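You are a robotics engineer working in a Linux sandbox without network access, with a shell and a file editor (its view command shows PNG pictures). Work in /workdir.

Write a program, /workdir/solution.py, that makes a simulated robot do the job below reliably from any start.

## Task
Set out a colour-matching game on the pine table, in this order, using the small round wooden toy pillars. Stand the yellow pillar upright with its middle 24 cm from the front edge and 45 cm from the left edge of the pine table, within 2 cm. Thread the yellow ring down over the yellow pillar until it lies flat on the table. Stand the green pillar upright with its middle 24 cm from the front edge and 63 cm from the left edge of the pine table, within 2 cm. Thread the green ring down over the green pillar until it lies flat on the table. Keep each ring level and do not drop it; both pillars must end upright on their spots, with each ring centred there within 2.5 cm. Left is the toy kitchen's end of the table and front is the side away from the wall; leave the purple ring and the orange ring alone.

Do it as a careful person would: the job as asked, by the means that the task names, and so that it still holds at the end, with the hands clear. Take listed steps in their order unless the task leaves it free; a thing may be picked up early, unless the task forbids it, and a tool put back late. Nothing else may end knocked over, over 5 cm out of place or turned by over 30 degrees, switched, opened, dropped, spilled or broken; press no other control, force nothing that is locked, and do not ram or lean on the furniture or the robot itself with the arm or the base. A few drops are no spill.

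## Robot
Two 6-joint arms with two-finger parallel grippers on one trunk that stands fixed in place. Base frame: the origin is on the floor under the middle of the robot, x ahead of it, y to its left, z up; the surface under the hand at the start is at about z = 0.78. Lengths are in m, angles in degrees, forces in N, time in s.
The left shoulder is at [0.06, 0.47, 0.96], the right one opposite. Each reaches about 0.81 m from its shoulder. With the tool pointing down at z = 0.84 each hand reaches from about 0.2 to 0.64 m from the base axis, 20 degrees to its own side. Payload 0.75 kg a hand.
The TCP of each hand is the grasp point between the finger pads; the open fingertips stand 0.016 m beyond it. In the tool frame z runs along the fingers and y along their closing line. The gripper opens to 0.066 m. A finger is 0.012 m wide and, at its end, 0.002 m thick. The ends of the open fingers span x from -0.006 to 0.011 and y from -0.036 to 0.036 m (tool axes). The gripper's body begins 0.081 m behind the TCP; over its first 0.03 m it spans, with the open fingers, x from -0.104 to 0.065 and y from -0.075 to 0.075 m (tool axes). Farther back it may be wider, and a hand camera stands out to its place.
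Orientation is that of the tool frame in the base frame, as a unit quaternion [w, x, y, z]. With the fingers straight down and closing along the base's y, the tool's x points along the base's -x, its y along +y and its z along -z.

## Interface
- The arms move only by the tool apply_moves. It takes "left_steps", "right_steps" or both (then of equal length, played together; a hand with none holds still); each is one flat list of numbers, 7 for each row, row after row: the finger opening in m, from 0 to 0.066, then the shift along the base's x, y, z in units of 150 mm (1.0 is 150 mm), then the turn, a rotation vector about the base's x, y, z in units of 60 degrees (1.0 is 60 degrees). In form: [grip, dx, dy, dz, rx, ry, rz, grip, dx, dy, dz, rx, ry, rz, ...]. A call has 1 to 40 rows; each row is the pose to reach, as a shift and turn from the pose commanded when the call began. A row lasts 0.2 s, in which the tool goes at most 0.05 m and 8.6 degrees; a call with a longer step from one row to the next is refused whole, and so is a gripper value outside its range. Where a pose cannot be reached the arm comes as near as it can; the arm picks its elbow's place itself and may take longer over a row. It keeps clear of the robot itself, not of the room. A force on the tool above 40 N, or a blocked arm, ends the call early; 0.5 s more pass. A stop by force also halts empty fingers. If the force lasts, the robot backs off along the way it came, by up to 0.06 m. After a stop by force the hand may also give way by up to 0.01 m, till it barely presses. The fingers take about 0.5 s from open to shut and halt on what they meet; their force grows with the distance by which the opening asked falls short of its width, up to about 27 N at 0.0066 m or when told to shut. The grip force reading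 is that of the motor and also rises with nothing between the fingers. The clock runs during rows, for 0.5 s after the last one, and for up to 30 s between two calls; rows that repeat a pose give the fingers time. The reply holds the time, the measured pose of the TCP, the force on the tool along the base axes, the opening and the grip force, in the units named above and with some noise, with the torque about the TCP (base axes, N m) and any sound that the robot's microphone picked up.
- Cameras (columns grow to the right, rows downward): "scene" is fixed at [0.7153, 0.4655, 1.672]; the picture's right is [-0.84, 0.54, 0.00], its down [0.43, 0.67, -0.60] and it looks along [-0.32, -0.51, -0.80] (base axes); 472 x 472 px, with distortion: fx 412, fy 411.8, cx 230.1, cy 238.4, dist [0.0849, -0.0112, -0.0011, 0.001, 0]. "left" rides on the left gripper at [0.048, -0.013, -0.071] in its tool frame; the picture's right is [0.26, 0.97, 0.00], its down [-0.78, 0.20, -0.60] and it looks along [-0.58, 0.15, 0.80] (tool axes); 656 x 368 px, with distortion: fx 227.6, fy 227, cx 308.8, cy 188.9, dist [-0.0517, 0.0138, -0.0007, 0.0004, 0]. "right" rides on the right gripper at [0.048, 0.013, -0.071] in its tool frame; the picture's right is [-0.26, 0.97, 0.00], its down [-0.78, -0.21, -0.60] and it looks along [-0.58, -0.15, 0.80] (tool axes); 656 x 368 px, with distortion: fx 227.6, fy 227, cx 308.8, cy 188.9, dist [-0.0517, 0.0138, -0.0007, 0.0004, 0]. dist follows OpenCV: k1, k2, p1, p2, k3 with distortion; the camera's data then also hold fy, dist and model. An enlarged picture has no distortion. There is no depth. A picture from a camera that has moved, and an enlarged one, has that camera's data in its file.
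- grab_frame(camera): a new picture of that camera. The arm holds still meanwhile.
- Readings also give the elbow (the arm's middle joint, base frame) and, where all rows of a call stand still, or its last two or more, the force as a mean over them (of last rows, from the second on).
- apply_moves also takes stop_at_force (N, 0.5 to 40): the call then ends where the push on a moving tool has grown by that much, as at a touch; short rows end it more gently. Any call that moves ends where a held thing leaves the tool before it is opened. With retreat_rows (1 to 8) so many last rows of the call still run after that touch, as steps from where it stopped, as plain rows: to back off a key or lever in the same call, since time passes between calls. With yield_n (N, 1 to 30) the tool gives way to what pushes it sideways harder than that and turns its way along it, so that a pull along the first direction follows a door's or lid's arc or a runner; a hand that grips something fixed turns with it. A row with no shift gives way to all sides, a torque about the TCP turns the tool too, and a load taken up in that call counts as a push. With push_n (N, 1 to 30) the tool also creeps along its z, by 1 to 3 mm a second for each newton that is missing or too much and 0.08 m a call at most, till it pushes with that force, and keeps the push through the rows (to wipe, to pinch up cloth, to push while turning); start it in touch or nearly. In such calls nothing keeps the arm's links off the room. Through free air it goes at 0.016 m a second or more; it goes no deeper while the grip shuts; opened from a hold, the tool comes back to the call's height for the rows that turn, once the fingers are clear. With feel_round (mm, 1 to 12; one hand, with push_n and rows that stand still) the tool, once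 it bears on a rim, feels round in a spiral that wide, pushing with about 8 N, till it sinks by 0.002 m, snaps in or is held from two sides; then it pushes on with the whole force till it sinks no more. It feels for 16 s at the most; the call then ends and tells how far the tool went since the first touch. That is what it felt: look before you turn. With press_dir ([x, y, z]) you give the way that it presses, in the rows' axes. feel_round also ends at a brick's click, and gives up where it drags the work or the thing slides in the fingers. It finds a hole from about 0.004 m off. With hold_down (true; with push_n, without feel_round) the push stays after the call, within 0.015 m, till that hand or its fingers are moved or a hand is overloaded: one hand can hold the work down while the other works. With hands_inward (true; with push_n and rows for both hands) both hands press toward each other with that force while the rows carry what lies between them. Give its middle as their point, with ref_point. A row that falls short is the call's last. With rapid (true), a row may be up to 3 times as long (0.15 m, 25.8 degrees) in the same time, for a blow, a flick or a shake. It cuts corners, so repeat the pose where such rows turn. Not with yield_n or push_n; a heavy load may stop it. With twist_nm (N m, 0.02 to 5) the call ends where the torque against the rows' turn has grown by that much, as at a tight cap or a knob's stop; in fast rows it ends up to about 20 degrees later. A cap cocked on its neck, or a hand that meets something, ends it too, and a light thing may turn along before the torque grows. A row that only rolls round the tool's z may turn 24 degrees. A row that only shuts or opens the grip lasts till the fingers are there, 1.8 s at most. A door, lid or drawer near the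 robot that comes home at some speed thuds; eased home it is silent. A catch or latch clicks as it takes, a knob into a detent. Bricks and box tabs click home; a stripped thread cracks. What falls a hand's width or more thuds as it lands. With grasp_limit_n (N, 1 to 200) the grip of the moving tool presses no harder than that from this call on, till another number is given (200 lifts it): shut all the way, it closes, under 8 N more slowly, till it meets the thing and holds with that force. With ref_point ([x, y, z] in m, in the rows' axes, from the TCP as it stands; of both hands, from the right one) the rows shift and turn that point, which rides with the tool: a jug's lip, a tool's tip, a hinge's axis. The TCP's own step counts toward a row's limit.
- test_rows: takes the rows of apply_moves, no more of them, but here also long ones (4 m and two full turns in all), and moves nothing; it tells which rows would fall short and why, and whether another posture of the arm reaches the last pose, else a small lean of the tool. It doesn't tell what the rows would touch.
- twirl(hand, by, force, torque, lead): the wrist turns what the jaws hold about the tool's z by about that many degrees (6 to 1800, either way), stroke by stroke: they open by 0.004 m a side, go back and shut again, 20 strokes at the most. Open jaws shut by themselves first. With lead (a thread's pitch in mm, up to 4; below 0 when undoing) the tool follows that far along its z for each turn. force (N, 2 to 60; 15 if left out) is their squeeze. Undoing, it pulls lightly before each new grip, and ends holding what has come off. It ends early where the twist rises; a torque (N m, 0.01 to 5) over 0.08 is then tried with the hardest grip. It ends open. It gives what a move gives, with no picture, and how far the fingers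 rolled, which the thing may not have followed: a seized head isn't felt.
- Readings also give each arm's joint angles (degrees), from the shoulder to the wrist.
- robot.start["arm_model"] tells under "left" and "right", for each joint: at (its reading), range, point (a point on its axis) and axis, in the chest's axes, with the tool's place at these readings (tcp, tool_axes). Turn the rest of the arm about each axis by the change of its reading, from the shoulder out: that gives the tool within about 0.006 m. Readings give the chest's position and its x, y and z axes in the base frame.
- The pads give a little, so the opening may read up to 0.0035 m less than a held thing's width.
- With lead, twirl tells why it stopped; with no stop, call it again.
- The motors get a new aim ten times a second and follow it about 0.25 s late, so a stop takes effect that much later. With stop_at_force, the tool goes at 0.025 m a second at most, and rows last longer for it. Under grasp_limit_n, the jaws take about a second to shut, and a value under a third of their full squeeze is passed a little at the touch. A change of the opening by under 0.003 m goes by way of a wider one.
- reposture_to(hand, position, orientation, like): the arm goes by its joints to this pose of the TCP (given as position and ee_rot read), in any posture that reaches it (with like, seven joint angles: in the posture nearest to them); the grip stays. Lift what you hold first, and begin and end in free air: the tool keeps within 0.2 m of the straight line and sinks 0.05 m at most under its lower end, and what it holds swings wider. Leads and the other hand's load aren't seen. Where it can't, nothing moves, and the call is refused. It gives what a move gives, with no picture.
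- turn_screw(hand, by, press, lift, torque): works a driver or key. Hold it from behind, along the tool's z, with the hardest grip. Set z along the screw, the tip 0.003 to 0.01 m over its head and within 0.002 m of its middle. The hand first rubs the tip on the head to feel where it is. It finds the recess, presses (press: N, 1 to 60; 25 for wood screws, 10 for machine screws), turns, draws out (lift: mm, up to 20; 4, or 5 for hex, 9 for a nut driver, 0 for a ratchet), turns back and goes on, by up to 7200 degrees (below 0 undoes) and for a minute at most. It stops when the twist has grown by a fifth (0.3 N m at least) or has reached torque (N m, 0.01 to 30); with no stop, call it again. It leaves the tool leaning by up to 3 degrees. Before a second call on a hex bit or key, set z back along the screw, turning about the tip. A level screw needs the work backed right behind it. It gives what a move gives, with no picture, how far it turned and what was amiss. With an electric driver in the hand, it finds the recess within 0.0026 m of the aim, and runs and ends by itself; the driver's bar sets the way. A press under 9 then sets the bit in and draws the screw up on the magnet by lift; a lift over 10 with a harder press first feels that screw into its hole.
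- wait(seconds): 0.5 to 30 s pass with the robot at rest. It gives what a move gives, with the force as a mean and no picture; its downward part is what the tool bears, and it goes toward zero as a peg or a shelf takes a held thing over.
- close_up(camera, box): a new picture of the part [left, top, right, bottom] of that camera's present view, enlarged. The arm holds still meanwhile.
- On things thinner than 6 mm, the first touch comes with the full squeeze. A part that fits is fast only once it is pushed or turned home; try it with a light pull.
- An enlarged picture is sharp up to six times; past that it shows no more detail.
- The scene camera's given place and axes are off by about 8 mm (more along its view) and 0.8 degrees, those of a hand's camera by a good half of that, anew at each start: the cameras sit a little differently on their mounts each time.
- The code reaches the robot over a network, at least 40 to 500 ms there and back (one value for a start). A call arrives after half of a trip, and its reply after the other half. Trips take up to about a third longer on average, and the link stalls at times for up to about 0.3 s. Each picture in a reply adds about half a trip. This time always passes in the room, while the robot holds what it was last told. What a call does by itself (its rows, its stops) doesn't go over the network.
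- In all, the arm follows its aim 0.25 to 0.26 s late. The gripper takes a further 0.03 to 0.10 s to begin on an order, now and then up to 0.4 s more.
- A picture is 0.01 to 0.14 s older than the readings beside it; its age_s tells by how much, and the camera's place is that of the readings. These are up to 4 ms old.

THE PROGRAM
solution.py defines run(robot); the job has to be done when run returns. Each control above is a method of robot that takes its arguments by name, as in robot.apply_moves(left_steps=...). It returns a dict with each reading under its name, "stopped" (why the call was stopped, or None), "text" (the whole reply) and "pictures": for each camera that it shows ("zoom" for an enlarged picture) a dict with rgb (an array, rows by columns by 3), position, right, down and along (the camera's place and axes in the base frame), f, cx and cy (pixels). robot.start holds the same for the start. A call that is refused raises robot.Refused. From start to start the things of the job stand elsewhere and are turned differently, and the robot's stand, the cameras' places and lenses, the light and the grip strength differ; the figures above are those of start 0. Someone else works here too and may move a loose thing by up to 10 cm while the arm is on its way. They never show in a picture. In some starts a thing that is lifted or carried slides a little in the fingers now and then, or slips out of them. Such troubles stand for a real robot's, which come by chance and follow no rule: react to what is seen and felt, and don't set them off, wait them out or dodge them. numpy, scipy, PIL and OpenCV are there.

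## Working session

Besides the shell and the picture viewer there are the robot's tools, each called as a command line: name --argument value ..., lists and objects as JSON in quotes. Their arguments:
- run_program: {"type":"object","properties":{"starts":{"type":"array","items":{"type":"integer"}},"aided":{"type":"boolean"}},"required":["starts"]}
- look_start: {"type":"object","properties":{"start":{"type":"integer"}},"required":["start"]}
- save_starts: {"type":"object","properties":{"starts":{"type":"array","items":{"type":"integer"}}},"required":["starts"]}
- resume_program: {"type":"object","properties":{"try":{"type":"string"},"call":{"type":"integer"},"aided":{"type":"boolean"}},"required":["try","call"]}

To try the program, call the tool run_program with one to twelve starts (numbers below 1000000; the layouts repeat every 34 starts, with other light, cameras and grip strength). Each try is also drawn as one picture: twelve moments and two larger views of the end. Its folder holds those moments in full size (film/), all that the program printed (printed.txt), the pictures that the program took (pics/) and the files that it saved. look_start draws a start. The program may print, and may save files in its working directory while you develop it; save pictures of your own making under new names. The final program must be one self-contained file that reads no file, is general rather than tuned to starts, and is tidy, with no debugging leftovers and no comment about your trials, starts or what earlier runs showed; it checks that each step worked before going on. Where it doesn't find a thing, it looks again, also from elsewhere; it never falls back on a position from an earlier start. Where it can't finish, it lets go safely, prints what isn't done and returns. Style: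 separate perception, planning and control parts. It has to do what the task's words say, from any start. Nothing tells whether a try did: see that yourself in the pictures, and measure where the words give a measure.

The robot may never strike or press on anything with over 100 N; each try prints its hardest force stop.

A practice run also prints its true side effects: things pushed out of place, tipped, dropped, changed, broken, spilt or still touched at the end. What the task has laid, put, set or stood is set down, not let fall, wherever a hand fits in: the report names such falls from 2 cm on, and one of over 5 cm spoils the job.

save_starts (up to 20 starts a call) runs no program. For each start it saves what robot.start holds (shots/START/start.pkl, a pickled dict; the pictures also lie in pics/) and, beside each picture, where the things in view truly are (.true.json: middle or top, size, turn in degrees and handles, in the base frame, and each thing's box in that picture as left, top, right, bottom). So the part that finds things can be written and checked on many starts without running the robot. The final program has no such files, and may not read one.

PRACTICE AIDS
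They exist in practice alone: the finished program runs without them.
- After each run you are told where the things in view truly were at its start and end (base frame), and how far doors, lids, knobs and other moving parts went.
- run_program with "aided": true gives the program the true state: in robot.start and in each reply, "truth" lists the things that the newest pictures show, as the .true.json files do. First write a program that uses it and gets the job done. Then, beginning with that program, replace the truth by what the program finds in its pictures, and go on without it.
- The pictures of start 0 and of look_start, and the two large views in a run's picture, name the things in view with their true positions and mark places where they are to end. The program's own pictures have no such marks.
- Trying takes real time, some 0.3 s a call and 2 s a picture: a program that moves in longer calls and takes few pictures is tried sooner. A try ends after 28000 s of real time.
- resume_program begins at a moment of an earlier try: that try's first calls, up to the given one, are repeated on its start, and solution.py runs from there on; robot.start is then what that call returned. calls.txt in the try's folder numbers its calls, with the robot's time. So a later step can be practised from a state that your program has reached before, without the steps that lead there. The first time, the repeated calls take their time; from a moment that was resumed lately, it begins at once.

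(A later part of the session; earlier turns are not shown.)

```bash
cd /workdir && cat src/p4_control.py
```

```text
# ---------------------------------------------------------------------------------------------
# Control
# ---------------------------------------------------------------------------------------------

class Arm:
    """One arm with its hand and camera.

    Friction lets each joint trail its aim by a dead band. Moves aim that much beyond the goal,
    and the middle and the width of each band are learned from where the joints come to rest.
    """

    STIFFNESS = np.array([250.0, 150.0, 400.0, 50.0, 80.0, 50.0])  # N m per radian
    BAND_BY_LEVER = np.array([0.0, 1.06, 0.0, 0.0, 0.0, 0.0])
    SAG_BY_LEVER = np.array([0.0, 1.79, 1.5, 0.0, 0.0, 0.0])
    LEARNING = np.array([0.2, 0.45, 0.45, 0.2, 0.3, 0.1])

    def __init__(self, robot, side, world):
        self.robot, self.side, self.world = robot, side, world
        self.chain = world.chains[side]
        self.band = np.array([0.11, 0.33, 0.4, 0.05, 0.12, 0.08])
        self.sag = np.array([0.0, -0.06, -0.32, 0.0, 0.0, 0.0])
        self.opening = OPEN
        self.press = np.zeros(3)  # the force that the fingertips are to exert
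        self.q = np.array(robot.start[f"{side}_joint angles"], float)[Chain.JOINTS]
        self.read(robot.start)
        self.command = self.chain.tcp(self.q)
        picture = robot.start["pictures"][side]
        eye = pose_of(picture)
        self.given_mount = Pose((eye.p - self.command.p) @ self.command.R, self.command.R.T @ eye.R)
        self.mount, self.calibrated = self.given_mount, False
        self.lens = View(picture, self.mount)

    def note(self, tcp, rough):
        """Take in a reading of the TCP, which is finer than that of the joints."""
        fine = self.chain.solve(tcp, rough)
        before, self.q = self.q, rough if fine is None else fine
        self.world.arm_moved(self.side, np.abs(self.q - before).max())

    def read(self, reply):
        R = Rotation.from_quat(np.roll(reply[f"{self.side}_ee_rot"], -1)).as_matrix()
        self.note(Pose(np.array(reply[f"{self.side}_position"]), R),
                  np.array(reply[f"{self.side}_joint angles"], float)[Chain.JOINTS])
        self.width = reply[f"{self.side}_width"]

    def anchor(self):
        """Command a pose outright, so that the pose that rows start from is known."""
        aim = self.aim(self.q, 0)
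        self.command = self.chain.tcp(aim)
        orientation = np.roll(Rotation.from_matrix(self.command.R).as_quat(), 1)
        with suppress(self.robot.Refused):
            self.read(self.robot.reposture_to(hand=self.side, position=self.command.p.tolist(),
                                              orientation=orientation.tolist(),
                                              like=np.insert(aim, 2, 0).tolist()))

    @property
    def pose(self):
        tcp = self.world.tcp(self.side, self.q)
        return shifted(tcp, tcp.R @ TIP)

    def camera(self, x=None):
        tcp = self.world.tcp(self.side, self.q, x)
        return Pose(tcp.p + tcp.R @ self.mount.p, tcp.R @ self.mount.R)

    def box_round(self, points, margin):
        """The part of the camera's view that holds the points and a margin, or None."""
        self.lens.pose = self.camera()
        pixels, size = self.lens.project(points), np.array(self.lens.rgb.shape[1::-1])
        pad = margin / self.lens.pixel_size(points.mean(0))
        low, high = np.maximum(pixels.min(0) - pad, 0), np.minimum(pixels.max(0) + pad, size)
        if (high - low).min() < 20:
            return None
        spare = np.maximum(size[1] / 2 - (high - low), 0) / 2
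        return [int(v) for v in np.r_[np.maximum(low - spare, 0), np.minimum(high + spare, size)]]

    def view(self, box=None):
        """A new picture, enlarged if a box is given. It also tells where the arm has crept to."""
        if box:
            picture = self.robot.close_up(camera=self.side, box=box)["pictures"]["zoom"]
        else:
            picture = self.robot.grab_frame(camera=self.side)["pictures"][self.side]
        eye = pose_of(picture)
        R = eye.R @ self.given_mount.R.T
        self.note(Pose(eye.p - R @ self.given_mount.p, R), self.q)
        return View(picture, self.camera())

    def is_clear(self, points):
        """Which points the camera sees past the front of the fingertips."""
        rays = (points - self.camera().p) @ self.pose.R
        return self.mount.p[0] + rays[..., 0] / np.maximum(rays[..., 2], 1e-6) * (
            TIP[2] - self.mount.p[2]) > 0.008

    def calibrate(self):
        """Find where the camera sits on the hand, from a picture of the fingertips."""
        corners = Fingers(self.width).edges()[0][[0, 11, 36, 47]]
        view = self.view(self.box_round(self.pose.p + corners @ self.pose.R.T, 0.024))
        view.pose = self.given_mount
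        mount = fit_camera_mount(view, self.width)
        self.mount, self.calibrated = mount or self.given_mount, mount is not None

    def aim(self, q, directions):
        """The aims that bring joints which move in these directions to rest at q."""
        levers = self.chain.levers(q)
        return (q + directions * (self.band + self.BAND_BY_LEVER * np.abs(levers))
                - self.sag - self.SAG_BY_LEVER * levers
                + np.degrees(self.chain.torques(q, self.press) / self.STIFFNESS))

    def joints_for(self, pose, near):
        errors = self.world.joint_errors(self.side)
        q = self.chain.solve(shifted(pose, -pose.R @ TIP), near + errors)
        if q is None:
            raise Setback(f"the {self.side} arm cannot reach")
        return q - errors

    def aims(self, path):
        """The joint aims that take the hand through the poses, and each joint's last direction."""
        q, at, directions, aims = self.q, self.q, np.zeros(6), []
        for pose in path:
            q = self.joints_for(pose, q)
            moves = np.abs(q - at) > 0.04
            directions, at = np.where(moves, np.sign(q - at), directions), np.where(moves, q, at)
            aims.append(self.aim(at, directions))
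        return aims + [aims[-1]] * 2, directions

    def rows(self, aims):
        """The rows that send the joints to these aims, and the pose that they leave commanded."""
        poses = [self.chain.tcp(aim) for aim in aims]
        rows = [np.r_[self.opening, (pose.p - self.command.p) / 0.15,
                      np.degrees(rotvec_of(pose.R @ self.command.R.T)) / 60] for pose in poses]
        return [float(v) for v in np.ravel(rows)], poses[-1]

    def learn(self, before, goal, directions):
        error = self.q - self.joints_for(goal, self.q)
        told = (directions != 0) & (((self.q - before) * directions > 0.08) | (error * directions < 0))
        error = np.clip(error, -1, 1) * told * self.LEARNING
        self.sag += 0.67 * error
        self.band = np.maximum(0.03, self.band - 0.33 * error * directions)


class Load:
    """A toy in one hand or between two, and how it sits there."""

    def __init__(self, toy, grips, place):
        self.toy, self.grips, self.arms = toy, grips, list(grips)
        self.first_spacing = self.spacing()
        self.note(place)

    def spacing(self):
        return norm(self.arms[0].pose.p - self.arms[-1].pose.p)

    def is_held(self):
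        return (self.spacing() > self.first_spacing - 0.012
                and all(arm.width > grip.widths[0] / 2 for arm, grip in self.grips.items()))

    def frame(self):
        """The pose of the hand, or of the middle between the two hands."""
        if len(self.arms) == 1:
            return self.arms[0].pose
        a, b = (arm.pose for arm in self.arms)
        across, closing = unit(a.p - b.p), unit(a.R[:, 1] - b.R[:, 1])
        return Pose((a.p + b.p) / 2, nearest_rotation([across, closing, np.cross(across, closing)]))

    def note(self, place):
        frame = self.frame()
        self.hold = Place((place.centre - frame.p) @ frame.R, place.axis @ frame.R)

    @property
    def place(self):
        frame = self.frame()
        return Place(frame.p + frame.R @ self.hold.centre, frame.R @ self.hold.axis)

    @property
    def lift(self):
        """How far the toy is above where it would rest."""
        centre, axis = self.place
        return centre[2] - self.toy.resting_height(axis) - TABLE_Z

    def poses_for(self, centre, upright=True):
        """The hands' poses that put the toy's middle here."""
        now = self.place
        R = swing = aligning(now.axis, UP) if upright else np.eye(3)
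        if len(self.arms) == 2:  # a ring pivots on the fingertips, so the hands need only roll
            across = self.frame().R[:, 0]
            swing = turn(across * (rotvec_of(R) @ across))
        return {arm: Pose(centre + R @ (arm.pose.p - now.centre), swing @ arm.pose.R) for arm in self.arms}


class Rig:
    """Plays moves on one arm or on both together."""

    def __init__(self, robot, world):
        self.robot = robot
        self.arms = {side: Arm(robot, side, world) for side in world.chains}
        self.load = None

    def read(self, reply):
        for arm in self.arms.values():
            arm.read(reply)

    def play(self, aims):
        rows = {arm: arm.rows(aims[arm]) for arm in aims}
        try:
            reply = self.robot.apply_moves(**{f"{arm.side}_steps": rows[arm][0] for arm in rows})
        except self.robot.Refused as refusal:
            raise Setback(f"a move was refused ({refusal})") from refusal
        self.read(reply)
        for arm in aims:
            arm.command = arm.chain.tcp(arm.aim(arm.q, 0)) if reply["stopped"] else rows[arm][1]
        if reply["stopped"]:
            raise Setback(f"a move was stopped ({reply['stopped']})")

    def move(self, routes, step=0.03, learn=True):
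        """Take each arm through its list of poses; the lists are equally long.

        Only moves through free air are fit to learn from.
        """
        paths = {arm: [arm.pose] for arm in routes}
        for goals in zip(*routes.values()):
            legs = [(path[-1], goal) for path, goal in zip(paths.values(), goals)]
            count = max(int(max(norm(b.p - a.p) / step, norm(rotvec_of(b.R @ a.R.T)) / 0.09)) + 1
                        for a, b in legs)
            for path, (a, b) in zip(paths.values(), legs):
                path += [between(a, b, (i + 1) / count) for i in range(count)]
        aims, directions, before = {}, {}, {arm: arm.q for arm in routes}
        for arm, path in paths.items():
            aims[arm], directions[arm] = arm.aims(path[1:])
        for first in range(0, len(aims[arm]), 40):
            self.play({arm: aims[arm][first:first + 40] for arm in aims})
        # How far pressing hands get toward each other is up to the thing between them.
        closer = np.mean([(arm.pose.p - path[-1].p) @ unit(arm.press) for arm, path in paths.items()])
        for arm, path in paths.items() if learn else ():
            arm.learn(before[arm], shifted(path[-1], closer * unit(arm.press)), directions[arm])

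    def settle(self, goals, tolerance):
        """Move to the poses and correct until the hands are within the tolerance."""
        for _ in range(3):
            self.move({arm: [goal] for arm, goal in goals.items()}, 0.015)
            goals = {arm: goal for arm, goal in goals.items() if miss(arm.pose, goal) > tolerance}
            if not goals:
                break

    def travel(self, goals):
        """Move empty hands to the poses, above everything on the table."""
        self.move({arm: [backed_off(arm.pose), backed_off(goal), goal] for arm, goal in goals.items()}, 0.035)

    def shift_load(self, spot, lift, step=0.01, upright=True, learn=True):
        """Bring the held toy over a spot, so far above where it would rest."""
        height = self.load.toy.resting_height(UP if upright else self.load.place.axis)
        goals = self.load.poses_for(flat(spot) + UP * (TABLE_Z + height + lift), upright)
        self.move({arm: [goal] for arm, goal in goals.items()}, step, learn)

    def squeeze(self, force):
        """Let both hands press toward each other with this force from now on."""
        left, right = self.arms.values()
        left.press = force * unit(flat(right.pose.p - left.pose.p))
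        right.press = -left.press
        self.move({arm: [arm.pose] for arm in (left, right)}, learn=False)

    def fingers(self, arm, opening, **options):
        """Open or shut a hand while its arm holds still."""
        arm.opening = opening
        self.read(self.robot.apply_moves(**{f"{arm.side}_steps": [opening] + [0.0] * 6}, **options))

    def pause(self):
        self.read(self.robot.wait(seconds=0.5))
```

```bash
cd /workdir && cat src/p5_job.py; cat dbg.py main.py tr.sh
```

```text
# ---------------------------------------------------------------------------------------------
# Looking
# ---------------------------------------------------------------------------------------------

class Scout:
    """Points the hands' cameras and feeds what they show into the world."""

    # Where the left and the right camera look from: (x, left y, right y, the hand's lean).
    LOOKOUTS = [(0.245, 0.42, -0.15, -8), (0.27, 0.36, -0.11, 2), (0.31, 0.30, -0.15, 12),
                (0.24, 0.47, -0.28, -3), (0.245, 0.30, -0.10, -8), (0.33, 0.46, -0.25, 6)]

    def __init__(self, toys, world, planner, rig):
        self.toys, self.world, self.planner, self.rig = toys, world, planner, rig
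        self.may_lie = set()  # pillars that may have fallen over

    def covers(self, toy, place, eye):
        """The fingers and the other toys that hide part of a toy at this place."""
        others = [(other, self.world.place(other)) for other in self.world.axis]
        others += [(Fingers(arm.width), arm.pose) for arm in self.rig.arms.values()]
        others += [(self.rig.load.toy, self.rig.load.place)] if self.rig.load else []
        outline = toy.outline(place.centre[None], place.axis, eye)[0][0]
        return [(other, at) for other, at in others if other is not toy and other.hides(at, outline, eye, 0.002).any()]

    def is_plausible(self, toy, found):
        """Whether a toy found in a new place is within the play area, and is not a part of another."""
        for other in self.world.axis.keys() - {toy}:
            distance = norm(flat(self.world.place(other).centre - found.centre))
            if other.colour == toy.colour and 0.006 < distance < other.radius + toy.radius - 0.006:
                return False
        return found.centre[0] < 0.66

    def recognise(self, arm, view, toy, span):
        """Look in a view for a toy on the table, first where it was; True if it is found."""
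        view.pose, found = arm.camera(), None
        middle = flat(view.pose.p) + heading(0) * 0.1
        if toy in self.world.axis:
            place = self.world.place(toy)
            found = find_toy(view, toy, [place], NEAR, self.covers(toy, place, view.pose.p))
            middle = flat(place.centre)
        else:
            span *= 3
        if not found and span:
            axes = [UP] + [heading(yaw) for yaw in range(0, 180, 20) if toy in self.may_lie]
            found = find_toy(view, toy, [Place(middle + UP * (TABLE_Z + toy.resting_height(axis)), axis)
                                         for axis in axes], span)
            if found and not self.is_plausible(toy, found):
                return False
        return bool(found) and self.world.see_toy(arm.camera, toy, found)

    def find_all(self, arm, view):
        return {toy for toy in self.toys if self.recognise(arm, view, toy, 0.12)}

    def close_view(self, arm, *places):
        points = [toy.outline(at.centre[None], at.axis, arm.camera().p)[0][0] for toy, at in places]
        return arm.view(arm.box_round(np.concatenate(points), 0.012))

    def confirm(self, arm, toy):
        """Measure a toy closely; True if it is where it was."""
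        return self.recognise(arm, self.close_view(arm, (toy, self.world.place(toy))), toy, 0)

    def inspect(self, arm, toy):
        if not self.confirm(arm, toy) and toy not in self.find_all(arm, arm.view()):
            raise Setback(f"the {toy.name} is not where it was")

    def measure_table(self, arm, view, lean):
        for name, wanted in (("front", lean < 0), ("left", arm.side == "left")):
            view.pose, (_, outward) = arm.camera(), self.world.table()
            origin = flat(view.pose.p) + UP * TABLE_Z + outward[name] * 0.08 * (name == "left")
            points = find_table_edge(view, origin, outward[name], arm.is_clear) if wanted else None
            if points is not None:
                self.world.see_edge(arm.camera, name, points)
        view.pose = arm.camera()
        self.planner.map_clutter(view, arm.is_clear)

    def survey(self, least=1):
        """Look over the table from above, from several places if need be, for its edges and the toys."""
        missing, arms = set(self.toys), self.rig.arms.values()
        for count, (x, left, right, lean) in enumerate(self.LOOKOUTS, 1):
            goals = {}
            for arm, y, back in zip(arms, (left, right), (165, 195)):
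                R = leaning(lean, heading(back))
                goals[arm] = Pose(np.array([x, y, TABLE_Z + 0.39]) + R @ (TIP - arm.mount.p), R)
                arm.opening = OPEN
            self.rig.travel(goals)
            for arm in arms:
                if not arm.calibrated:
                    arm.calibrate()
            views = {arm: arm.view() for arm in arms if arm.calibrated}
            for arm, view in views.items():
                missing -= self.find_all(arm, view)
            for arm, view in views.items():
                self.measure_table(arm, view, lean)
            if count >= least and not missing and len(views) == 2 and min(self.world.edge_votes.values()) >= 2:
                return
        for toy in missing:
            self.world.forget(toy)

    def check_load(self, target=None):
        """Measure how the held toy sits, and with it the toy that it is going to; True if that is seen."""
        load, seen, target_seen = self.rig.load, [], False
        if not load.is_held():
            raise Setback(f"the {load.toy.name} has slipped out")
        for arm in load.arms:
            view = self.close_view(arm, (load.toy, load.place),
                                   *([(target, self.world.place(target))] if target else []))
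            found = find_toy(view, load.toy, [load.place], 0.009,
                             self.covers(load.toy, load.place, view.pose.p), loose=True)
            if found:
                seen.append((arm, (found.centre - view.pose.p) @ view.pose.R, found.axis @ view.pose.R))
                load.note(found)
            target_seen |= bool(target) and self.recognise(arm, view, target, 0)
        if not seen:
            raise Setback(f"the {load.toy.name} is not seen in the hand")
        centre, axis = np.mean([(arm.camera().p + arm.camera().R @ centre, arm.camera().R @ axis)
                                for arm, centre, axis in seen], 0)
        load.note(Place(centre, unit(axis)))
        return target_seen


# ---------------------------------------------------------------------------------------------
# The job
# ---------------------------------------------------------------------------------------------

class Job:
    MIDDLE = np.array([0.33, 0.0, TABLE_Z])  # where both hands reach well

    def __init__(self, robot):
        self.pillars = {colour: Toy(colour, "pillar", 0.0149, 0.06) for colour in FROM_LEFT}
        self.rings = {"yellow": Toy("yellow", "ring", 0.0348, 0.026),
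                      "green": Toy("green", "ring", 0.0487, 0.026)}
        self.toys = [*self.rings.values(), *self.pillars.values()]
        self.world = World({side: Chain(robot.start, side) for side in ("left", "right")}, self.toys)
        self.planner = Planner(self.world)
        self.rig = Rig(robot, self.world)
        self.arms = self.rig.arms
        self.scout = Scout(self.toys, self.world, self.planner, self.rig)

    # Taking and leaving

    @staticmethod
    def rest_pose(arm):
        return Pose(np.array([0.30, 0.85 * arm.chain.shoulder[1], TABLE_Z + 0.22]), leaning(0, heading(180)))

    def line_up(self, toy, plan):
        """Bring open hands to a toy, looking again at each stage; return their options.

        plan gives one option for each hand that is to hold the toy.
        """
        planned = None
        for _ in range(10):
            centre = self.world.place(toy).centre
            if planned is None or norm(centre - planned) > 0.012:
                options, planned = {self.arms[option.side]: option for option in plan()}, centre
                if not options:
                    raise NoGrip(f"no hand can move the {toy.name}")
                heights = [2 * (centre[2] - TABLE_Z) + 0.015, 0.0]
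                for arm, option in options.items():
                    arm.opening = option.grip.opening
                self.rig.travel({arm: backed_off(options[arm].pose) if arm in options else self.rest_pose(arm)
                                 for arm in self.arms.values()})
                if not any([toy in self.scout.find_all(arm, arm.view()) for arm in options]):
                    self.scout.inspect(next(iter(options)), toy)
                continue
            goals = {arm: shifted(option.pose, centre - planned) for arm, option in options.items()}
            if max(miss(arm.pose, goal) for arm, goal in goals.items()) < 0.0018:
                return options
            height = heights.pop(0) if heights else 0.0
            self.rig.settle({arm: backed_off(goal, height) for arm, goal in goals.items()},
                            0.003 if height else 0.0013)
            if not any([self.scout.confirm(arm, toy) for arm in options]):
                self.scout.inspect(next(iter(options)), toy)
        raise Setback(f"could not line up with the {toy.name}")

    def take(self, toy, plan):
        grips = {arm: option.grip for arm, option in self.line_up(toy, plan).items()}
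        (arm, grip), (centre, axis) = next(iter(grips.items())), self.world.place(toy)
        if grip.nudge:
            self.rig.move({arm: [shifted(arm.pose, -unit(flat(arm.pose.R[:, 0])) * grip.nudge)] for arm in grips},
                          0.004, learn=False)
        self.world.forget(toy)
        place = Place(centre, axis * -np.sign(axis @ arm.pose.R[:, 2]))
        self.rig.load = Load(toy, grips, place)
        if len(grips) == 2:
            for force in (5, 9):
                self.rig.squeeze(force)
        else:
            for force in (6, 200):
                self.rig.fingers(arm, 0.0, grasp_limit_n=force)
        self.rig.load = Load(toy, grips, place)
        if not grip.widths[0] < arm.width < grip.widths[1]:
            raise Setback(f"the fingers have no good hold on the {toy.name}")
        self.rig.shift_load(self.rig.load.place.centre, 0.012, 0.006, upright=False)
        self.scout.check_load()

    def carry(self, spot, raised=TRAVEL_HEIGHT, short=0.0):
        """Take the held toy upright to a spot, or to just short of it, no higher than need be."""
        load = self.rig.load
        toy, rise = load.toy, UP * (TABLE_Z + load.toy.half)
        start, end, hands = flat(load.place.centre) + rise, flat(spot) + rise, load.poses_for(np.zeros(3))
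        turned = dict(hands)
        if len(hands) == 1:
            (arm, grip), = load.grips.items()
            option = self.planner.best_yaw(arm.side, grip._replace(pose=hands[arm]), end, toy, raised=raised)
            if option is None:
                raise Setback(f"there is no room to set the {toy.name} down")
            turned[arm] = shifted(option.pose, -end)
        end = end + unit(start - end) * min(short, norm(start - end))
        routes = {arm: [shifted(hands[arm], start), shifted(turned[arm], end)] for arm in hands}
        lift = self.planner.carrying_height(toy, start, end, [(arm.width, *routes[arm]) for arm in hands])
        self.rig.move({arm: [shifted(pose, UP * lift) for pose in routes[arm]] for arm in hands}, 0.02 / len(hands))

    def touch_down(self, spot, upright=True):
        for depth in (0.002, 0.004, 0.006):
            self.rig.shift_load(spot, -depth, 0.003, upright, learn=False)
            if self.rig.load.lift < 0.0005:
                break

    def release(self):
        """Let go of the toy where it is, and draw the hands back."""
        load, self.rig.load = self.rig.load, None
        axis = load.place.axis
        self.world.put(load.toy, load.place._replace(axis=UP if abs(axis[2]) > 0.7 else unit(flat(axis))), 0.002)
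        if len(load.arms) == 2:
            self.rig.squeeze(0)
        else:
            self.rig.fingers(load.arms[0], load.grips[load.arms[0]].opening)
        for share in (0.4, 1.0):
            self.rig.move({arm: [between(arm.pose, backed_off(arm.pose), share)] for arm in load.arms}, 0.02)
        return load.arms

    def move_toy(self, toy, spot):
        """Take a toy in one hand and stand it on a spot; spot() gives the newest estimate of that."""
        self.take(toy, lambda: self.planner.pick(toy, plain_grips(toy, self.world.axis[toy]), spot()))
        self.carry(spot())
        self.rig.shift_load(spot(), 0.007)
        self.scout.check_load()
        self.touch_down(spot())
        self.scout.inspect(self.release()[0], toy)

    def move_aside(self, toy, near):
        """Move a toy to a free spot, clear of where the pillars are to stand; False if it cannot be."""
        avoid = [(self.world.spot(colour), toy.radius + 0.07) for colour in FROM_LEFT]
        avoid.append((self.world.place(toy).centre, 0.04))
        for spot in islice(self.planner.free_spots(toy, flat(near) + UP * TABLE_Z, avoid), 8):
            if self.planner.pick(toy, plain_grips(toy, self.world.axis[toy]), spot):
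                self.move_toy(toy, lambda: spot)
                return True
        return False

    def make_way(self, toy):
        """Bring a toy that no hand can deliver to where both reach, or else move its neighbour off."""
        centre = self.world.place(toy).centre
        neighbours = [other for other in self.world.axis
                      if other is not toy and self.distance(other, centre) < 0.1 and not self.is_done(other.colour)]
        if not (self.move_aside(toy, self.MIDDLE) or any(self.move_aside(other, centre) for other in neighbours)):
            raise Setback(f"no hand can get at the {toy.name}")

    # Threading

    def stage(self, ring, pillar):
        """Bring a ring that is too wide for one hand to where two hands can take it."""
        beside = self.world.place(pillar).centre - heading(0) * (ring.radius + pillar.radius + 0.025)
        for spot in islice(self.planner.free_spots(ring, flat(beside) + UP * TABLE_Z), 8):
            if (self.planner.two_handed(ring, pillar, spot + UP * ring.half)
                    and self.planner.pick(ring, plain_grips(ring, UP), spot)):
                return self.move_toy(ring, lambda: spot)
        raise NoGrip(f"there is no room for both hands at the {ring.name}")

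    def start_onto(self, pillar):
        """Hover with the held ring over a pillar, and dip it until the pillar is in its hole."""
        load, top = self.rig.load, 2 * pillar.half
        self.rig.shift_load(load.place.centre, top + 0.014)
        self.scout.check_load()
        gap, unseen = 0.012, 0
        for _ in range(60):
            self.rig.shift_load(self.world.place(pillar).centre, top + gap, 0.012 if gap > 0.01 else 0.004,
                                learn=gap > 0)
            unseen = 0 if self.scout.check_load(pillar) else unseen + 1
            if unseen > 4 or not self.stands(pillar.colour):
                raise Setback(f"the {pillar.name} is not seen on its spot")
            centre, axis = load.place
            off = self.distance(pillar, centre - axis * load.toy.half)
            if load.lift < top - 0.003 and off < 0.004:
                return
            gap = -0.007 if gap > 0 and not unseen and off < 0.002 and load.lift < top + 0.008 else 0.004
        raise Setback(f"the {load.toy.name} would not go over its pillar")

    def lower_along(self, pillar):
        load = self.rig.load
        for _ in range(8):
            self.rig.shift_load(self.world.place(pillar).centre, max(0.005, load.lift - 0.018), 0.004, learn=False)
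            self.scout.check_load(pillar)
            if load.lift < 0.009:
                return self.touch_down(self.world.place(pillar).centre)
        raise Setback(f"the {load.toy.name} sticks on its pillar")

    def thread(self, colour):
        ring, pillar = self.rings[colour], self.pillars[colour]
        spot = flat(self.world.place(pillar).centre) + UP * TABLE_Z

        def one_handed():
            return self.planner.pick(ring, [chord_grip(ring, lean) for lean in (7, 12)], spot, raised=0.1)

        def two_handed():
            return self.planner.two_handed(ring, pillar, self.world.place(ring).centre)

        is_wide = 2 * ring.radius > OPEN + 0.01
        if is_wide and not two_handed():
            self.stage(ring, pillar)
        self.take(ring, two_handed if is_wide else one_handed)
        self.carry(spot, raised=0.1, short=ring.radius + pillar.radius + 0.025)
        self.start_onto(pillar)
        self.lower_along(pillar)
        arms = self.release()
        if not all([any([self.scout.confirm(arm, toy) for arm in arms]) for toy in (ring, pillar)]):
            raise Setback(f"the {ring.name} is not seen round its pillar")

    # Keeping track

    def distance(self, toy, point):
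        return norm(flat(self.world.place(toy).centre - point))

    def stands(self, colour, tolerance=0.012):
        pillar = self.pillars[colour]
        return (pillar in self.world.axis and self.world.axis[pillar][2] > 0.7
                and self.distance(pillar, self.world.spot(colour)) < tolerance)

    def is_threaded(self, colour):
        ring, pillar = self.rings[colour], self.pillars[colour]
        return (ring in self.world.axis and pillar in self.world.axis
                and self.distance(ring, self.world.place(pillar).centre) < 0.008)

    def is_done(self, colour):
        return self.is_threaded(colour) and self.stands(colour, 0.016)

    def blocker(self, colour):
        """A toy that has to be moved before this colour's pillar and ring can go on their spot."""
        ring, pillar = self.rings[colour], self.pillars[colour]
        if self.is_threaded(colour):
            return pillar
        for toy in self.world.axis.keys() - {pillar}:
            room = toy.radius + (pillar.radius + 0.004 if toy is ring else ring.radius + 0.012)
            if self.distance(toy, self.world.spot(colour)) < room:
                return toy
        return None

    def advance(self, colour):
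        """Do the next thing that this colour needs."""
        stands, blocker = self.stands(colour), self.blocker(colour)
        toy = blocker or (self.rings if stands else self.pillars)[colour]
        if toy not in self.world.axis:
            raise Setback(f"the {toy.name} is not found")
        try:
            if blocker:
                if not self.move_aside(toy, self.world.place(toy).centre):
                    raise NoGrip(f"the {toy.name} is in the way")
            elif stands:
                self.thread(colour)
            else:
                self.move_toy(toy, lambda: self.world.spot(colour))
        except NoGrip:
            self.make_way(toy)

    def set_down_nearby(self):
        """Set the held toy down: where it is if there is room, or else on the nearest free spot."""
        load = self.rig.load
        toy, spot = load.toy, flat(load.place.centre) + UP * TABLE_Z
        is_round_pillar = any(pillar in self.world.axis and self.distance(pillar, spot) < 0.005
                              and load.lift < 2 * pillar.half - 0.003 for pillar in self.pillars.values())
        if not is_round_pillar and clearance(spot[None], self.planner.toys(toy)) < toy.radius + 0.004:
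            lift = load.lift + 0.008
            self.rig.shift_load(spot, lift, upright=False)
            spot = next(self.planner.free_spots(toy, spot - heading(0) * 0.05), spot)
            self.rig.shift_load(spot, lift, upright=False)
        upright = load.place.axis[2] > 0.7
        self.rig.shift_load(spot, 0.005, 0.006, upright, learn=False)
        self.touch_down(spot, upright)

    def let_go(self):
        """After a setback: set down what is still held, and lift the open hands clear."""
        self.rig.pause()
        self.scout.may_lie = set(self.pillars.values())
        with suppress(Setback):
            if self.rig.load and self.rig.load.is_held():
                self.set_down_nearby()
        with suppress(Setback):
            if self.rig.load:
                self.release()
        with suppress(Setback):
            self.rig.move({arm: [backed_off(arm.pose)] for arm in self.arms.values()}, 0.02, learn=False)

    def attempt(self, lookouts):
        """Survey the table and do what is left, in the order of the steps; True if nothing was."""
        for arm in self.arms.values():
            arm.anchor()
        self.scout.survey(lookouts)
        if min(self.world.edge_votes.values()) == 0:
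            raise Setback("the table's edges are not found")
        for steps in range(12):
            colour = next((colour for colour in FROM_LEFT if not self.is_done(colour)), None)
            if colour is None:
                return steps == 0
            self.advance(colour)
        return False

    def run(self):
        for count in range(12):
            try:
                if self.attempt(1 if count else 3):
                    break
            except Setback as setback:
                print(f"Setback: {setback}.")
                self.let_go()
        with suppress(Setback):
            self.rig.travel({arm: self.rest_pose(arm) for arm in self.arms.values()})
        for colour in FROM_LEFT:
            if not self.stands(colour, 0.016):
                print(f"Not done: the {colour} pillar is not seen upright on its spot.")
            if not self.is_threaded(colour):
                print(f"Not done: the {colour} ring is not seen lying round its pillar.")


def run(robot):
    Job(robot).run()
"""Development wrapper: loads the parts, logs calls and estimates."""
import pickle,time,types,traceback,numpy as np,cv2
np.set_printoptions(suppress=True,linewidth=200,precision=1)
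PARTS=('p0_head','p1_perception','p2_estimation','p3_planning','p4_control','p5_job')
def load():
    src=''.join(open(f'/workdir/src/{f}.py').read() for f in PARTS); open('/tmp/core_src.py','w').write(src)
    m=types.ModuleType('core'); exec(compile(src,'/tmp/core_src.py','exec'),m.__dict__); return m
class Tap:
    def __init__(s,r): s.r=r; s.start=r.start; s.Refused=r.Refused; s.log=[('start',{},r.start)]; s.truth=r.start.get('truth'); s.t=0; s.last=r.start; s.snaps={}
    def __getattr__(s,n):
        def f(**k):
            rep=getattr(s.r,n)(**k); s.log.append((n,k,rep))
            if rep.get('truth') and rep.get('pictures'): s.truth=rep['truth']
            if rep.get('time_s'): s.t=rep['time_s']; s.last=rep
            return rep
        return f
def instrument(C,tap,out):
    def say(*a): print(f'[{len(tap.log)-1} t{tap.t:.0f}]',*a,file=out,flush=True)
    def true(toy,c):
        T=[t for t in tap.truth or [] if t['name']==('stacking ring' if toy.is_ring else 'toy pillar') and abs(t['size'][0]-2*toy.radius)<2e-3]
        if not T: return ''
        t=min(T,key=lambda t:np.linalg.norm(t['centre']-c)); return f"err {((c-t['centre'])*1000).round(0)} true tilt {t['tilt']}"
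    def wrap(cls,name,after=None,before=None):
        f=getattr(cls,name)
        def g(*a,**k):
            if before: before(*a,**k)
            r=f(*a,**k)
            if after: after(r,*a,**k)
            return r
        setattr(cls,name,g)
    fits=[]
    def found(r,view,toy,guesses,span,covers=(),loose=False):
        fits.append((len(tap.log)-1,view.pose,toy.name,guesses,span,[(getattr(o,'name',None) or o.width,tuple(p)) for o,p in covers],loose,r and tuple(r)))
        if r: say(f'   see {toy.name} {r.centre*1000} ax {np.degrees(r.axis[:2])} hue {r.hue:.2f} sh {r.sharp:.2f} sup',"%d/%d/%d"%C.DBG.get(tuple(r.centre),(0,0,0)) if hasattr(C,'DBG') else '',f'sd {np.sqrt(np.diag(r.covariance))[:3]*1000} d {(r.centre-guesses[0].centre)*1000 if span<.05 else "wide"}',true(toy,r.centre),)
        elif span<.05 and (loose or view.focal[0]>260): say('   MISS',toy.name)
    wrap(C,'find_toy',found)
    wrap(C.World,'see_toy',lambda r,*a:r or say('   REJECTED'))
    wrap(C.World,'put',lambda r,w,toy,pl,*a:say('   put',toy.name))
    def edge(r,w,cam,name,pts):
        T=[t for _,_,rep in tap.log for t in rep.get('truth') or [] if t['name']=='pine table']
        say('   edge',name,pts[:,:2].ravel()*1000,w.edge_votes,'spot',w.spot('yellow')[:2]*1000,T[0]['top'][:2]+np.array([.01,.365]) if 0 and T else '')
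    wrap(C.World,'see_edge',edge)
    wrap(C.Arm,'calibrate',lambda r,a:say('mount',a.side,a.calibrated,a.mount.p*1000))
    def moved(r,rig,routes,*aa,**k):
        say('move',' | '.join(f"{a.side[0]} {g[-1].p*1000} e {(a.pose.p-g[-1].p)*1000} r {np.degrees(np.linalg.norm(C.rotvec_of(a.pose.R@g[-1].R.T))):.1f} w {a.width*1000:.1f} F {np.array(tap.last[a.side+'_contact_force']).round().astype(int)}" for a,g in routes.items()))
    wrap(C.Rig,'move',moved)
    wrap(C.Rig,'fingers',lambda r,rig,a,o,**k:say('fingers',a.side,a.width,tap.last[a.side+'_grasp_force']))
    def load(r,job,target=None):
        L=job.rig.load; p=L.place; s=f'LOAD {L.toy.name} {p.centre*1000} ax {np.degrees(p.axis[:2])}'
        if target is not None and target in job.world.axis: s+=f' miss {(p.centre-p.axis*L.toy.half-job.world.place(target).centre-C.UP*target.half)*1000} seen {r}'
        say(s)
    wrap(C.Scout,'check_load',load); wrap(C.Scout,'survey',before=lambda *a:say('== survey'))
    for n in ('take','carry','touch_down','start_onto','lower_along','release','let_go','stage','make_way','move_aside'):
        if hasattr(C.Job,n): wrap(C.Job,n,before=lambda job,*a,n=n,**k:say('==',n,*[x.name for x in a if hasattr(x,'name')]))
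    def snap(job,*a,**k):
        w=job.world
        tap.snaps[len(tap.log)-1]=pickle.dumps(dict(x=w.x,P=w.P,axis={t.name:a for t,a in w.axis.items()},votes=w.edge_votes,maps=(job.planner.bare,job.planner.covered),
            arms={s:dict(mount=tuple(a.mount),band=a.band,sag=a.sag,command=tuple(a.command),opening=a.opening) for s,a in job.arms.items()},start=tap.start))
    for n in ('advance','take'): wrap(C.Job,n,before=snap)
    f=C.Setback.__init__
    def init(s,*a): f(s,*a); say('SETBACK',*a)
    C.Setback.__init__=init
    return fits,say
def main(robot,body=None):
    C=load(); tap=Tap(robot); out=open('trace.txt','w'); fits,say=instrument(C,tap,out); t=time.process_time()
    try: (body or (lambda C,r,say:C.run(r)))(C,tap,say)
    except Exception: traceback.print_exc(file=out); print(traceback.format_exc()[-130:])
    finally:
        out.flush(); T=open('trace.txt').read(); print('dips',[x.count(' miss ') for x in [y.split('==')[0] for y in T.split('== start_onto')[1:]]],end=' ')
        print(f'calls {len(tap.log)} time {tap.t} cpu {time.process_time()-t:.0f}')
        pickle.dump((tap.log,[(a,tuple(b),c,[tuple(g) for g in d],*e) for a,b,c,d,*e in fits]),open('log.pkl','wb')); out.close(); pickle.dump(tap.snaps,open('snaps.pkl','wb'))
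def restore(C,tap,run,call):
    import glob
    d=pickle.loads(pickle.load(open(glob.glob(f'/workdir/runs/{run}*/snaps.pkl')[0],'rb'))[call]); now=tap.start; tap.start=d['start']; tap.log[0]=('start',{},tap.start)
    if 'left_position' not in now: now=tap.wait(seconds=.5)
    job=C.Job(tap); w=job.world; pass
    for s,a in job.arms.items():
        a.calibrated=True; a.read(now) if 'left_position' in now else None; v=d['arms'][s]; a.mount=C.Pose(*v['mount']); a.command=C.Pose(*v['command']); a.opening=v['opening']
        if int(run[:3])>27: a.band=v['band']; a.sag=v['sag']
    w.x,w.P,w.edge_votes=d['x'],d['P'],d['votes']; w.axis={t:d['axis'][t.name] for t in job.toys if t.name in d['axis']}; job.planner.bare,job.planner.covered=d['maps']
    return job
import sys; sys.path.insert(0,'/workdir')
import dbg
def run(robot): dbg.main(robot)
# tr.sh RUN FROM TO [grep -v pattern]
grep '^\[' $(ls -d runs/$1* | head -1)/trace.txt | awk -v a=$2 -v b=$3 '{n=substr($1,2)+0; if(n>=a&&n<=b)print}' | sed 's/ true tilt/ tt/; s/sup [0-9/]* //; s/sd \[[^]]*\] //; s/ t[0-9]*\]/]/; s/  */ /g; s/\[ /[/g; s/yellow /y/; s/green /g/' | grep -v "${4:-zzzz}" | cut -c1-190
```

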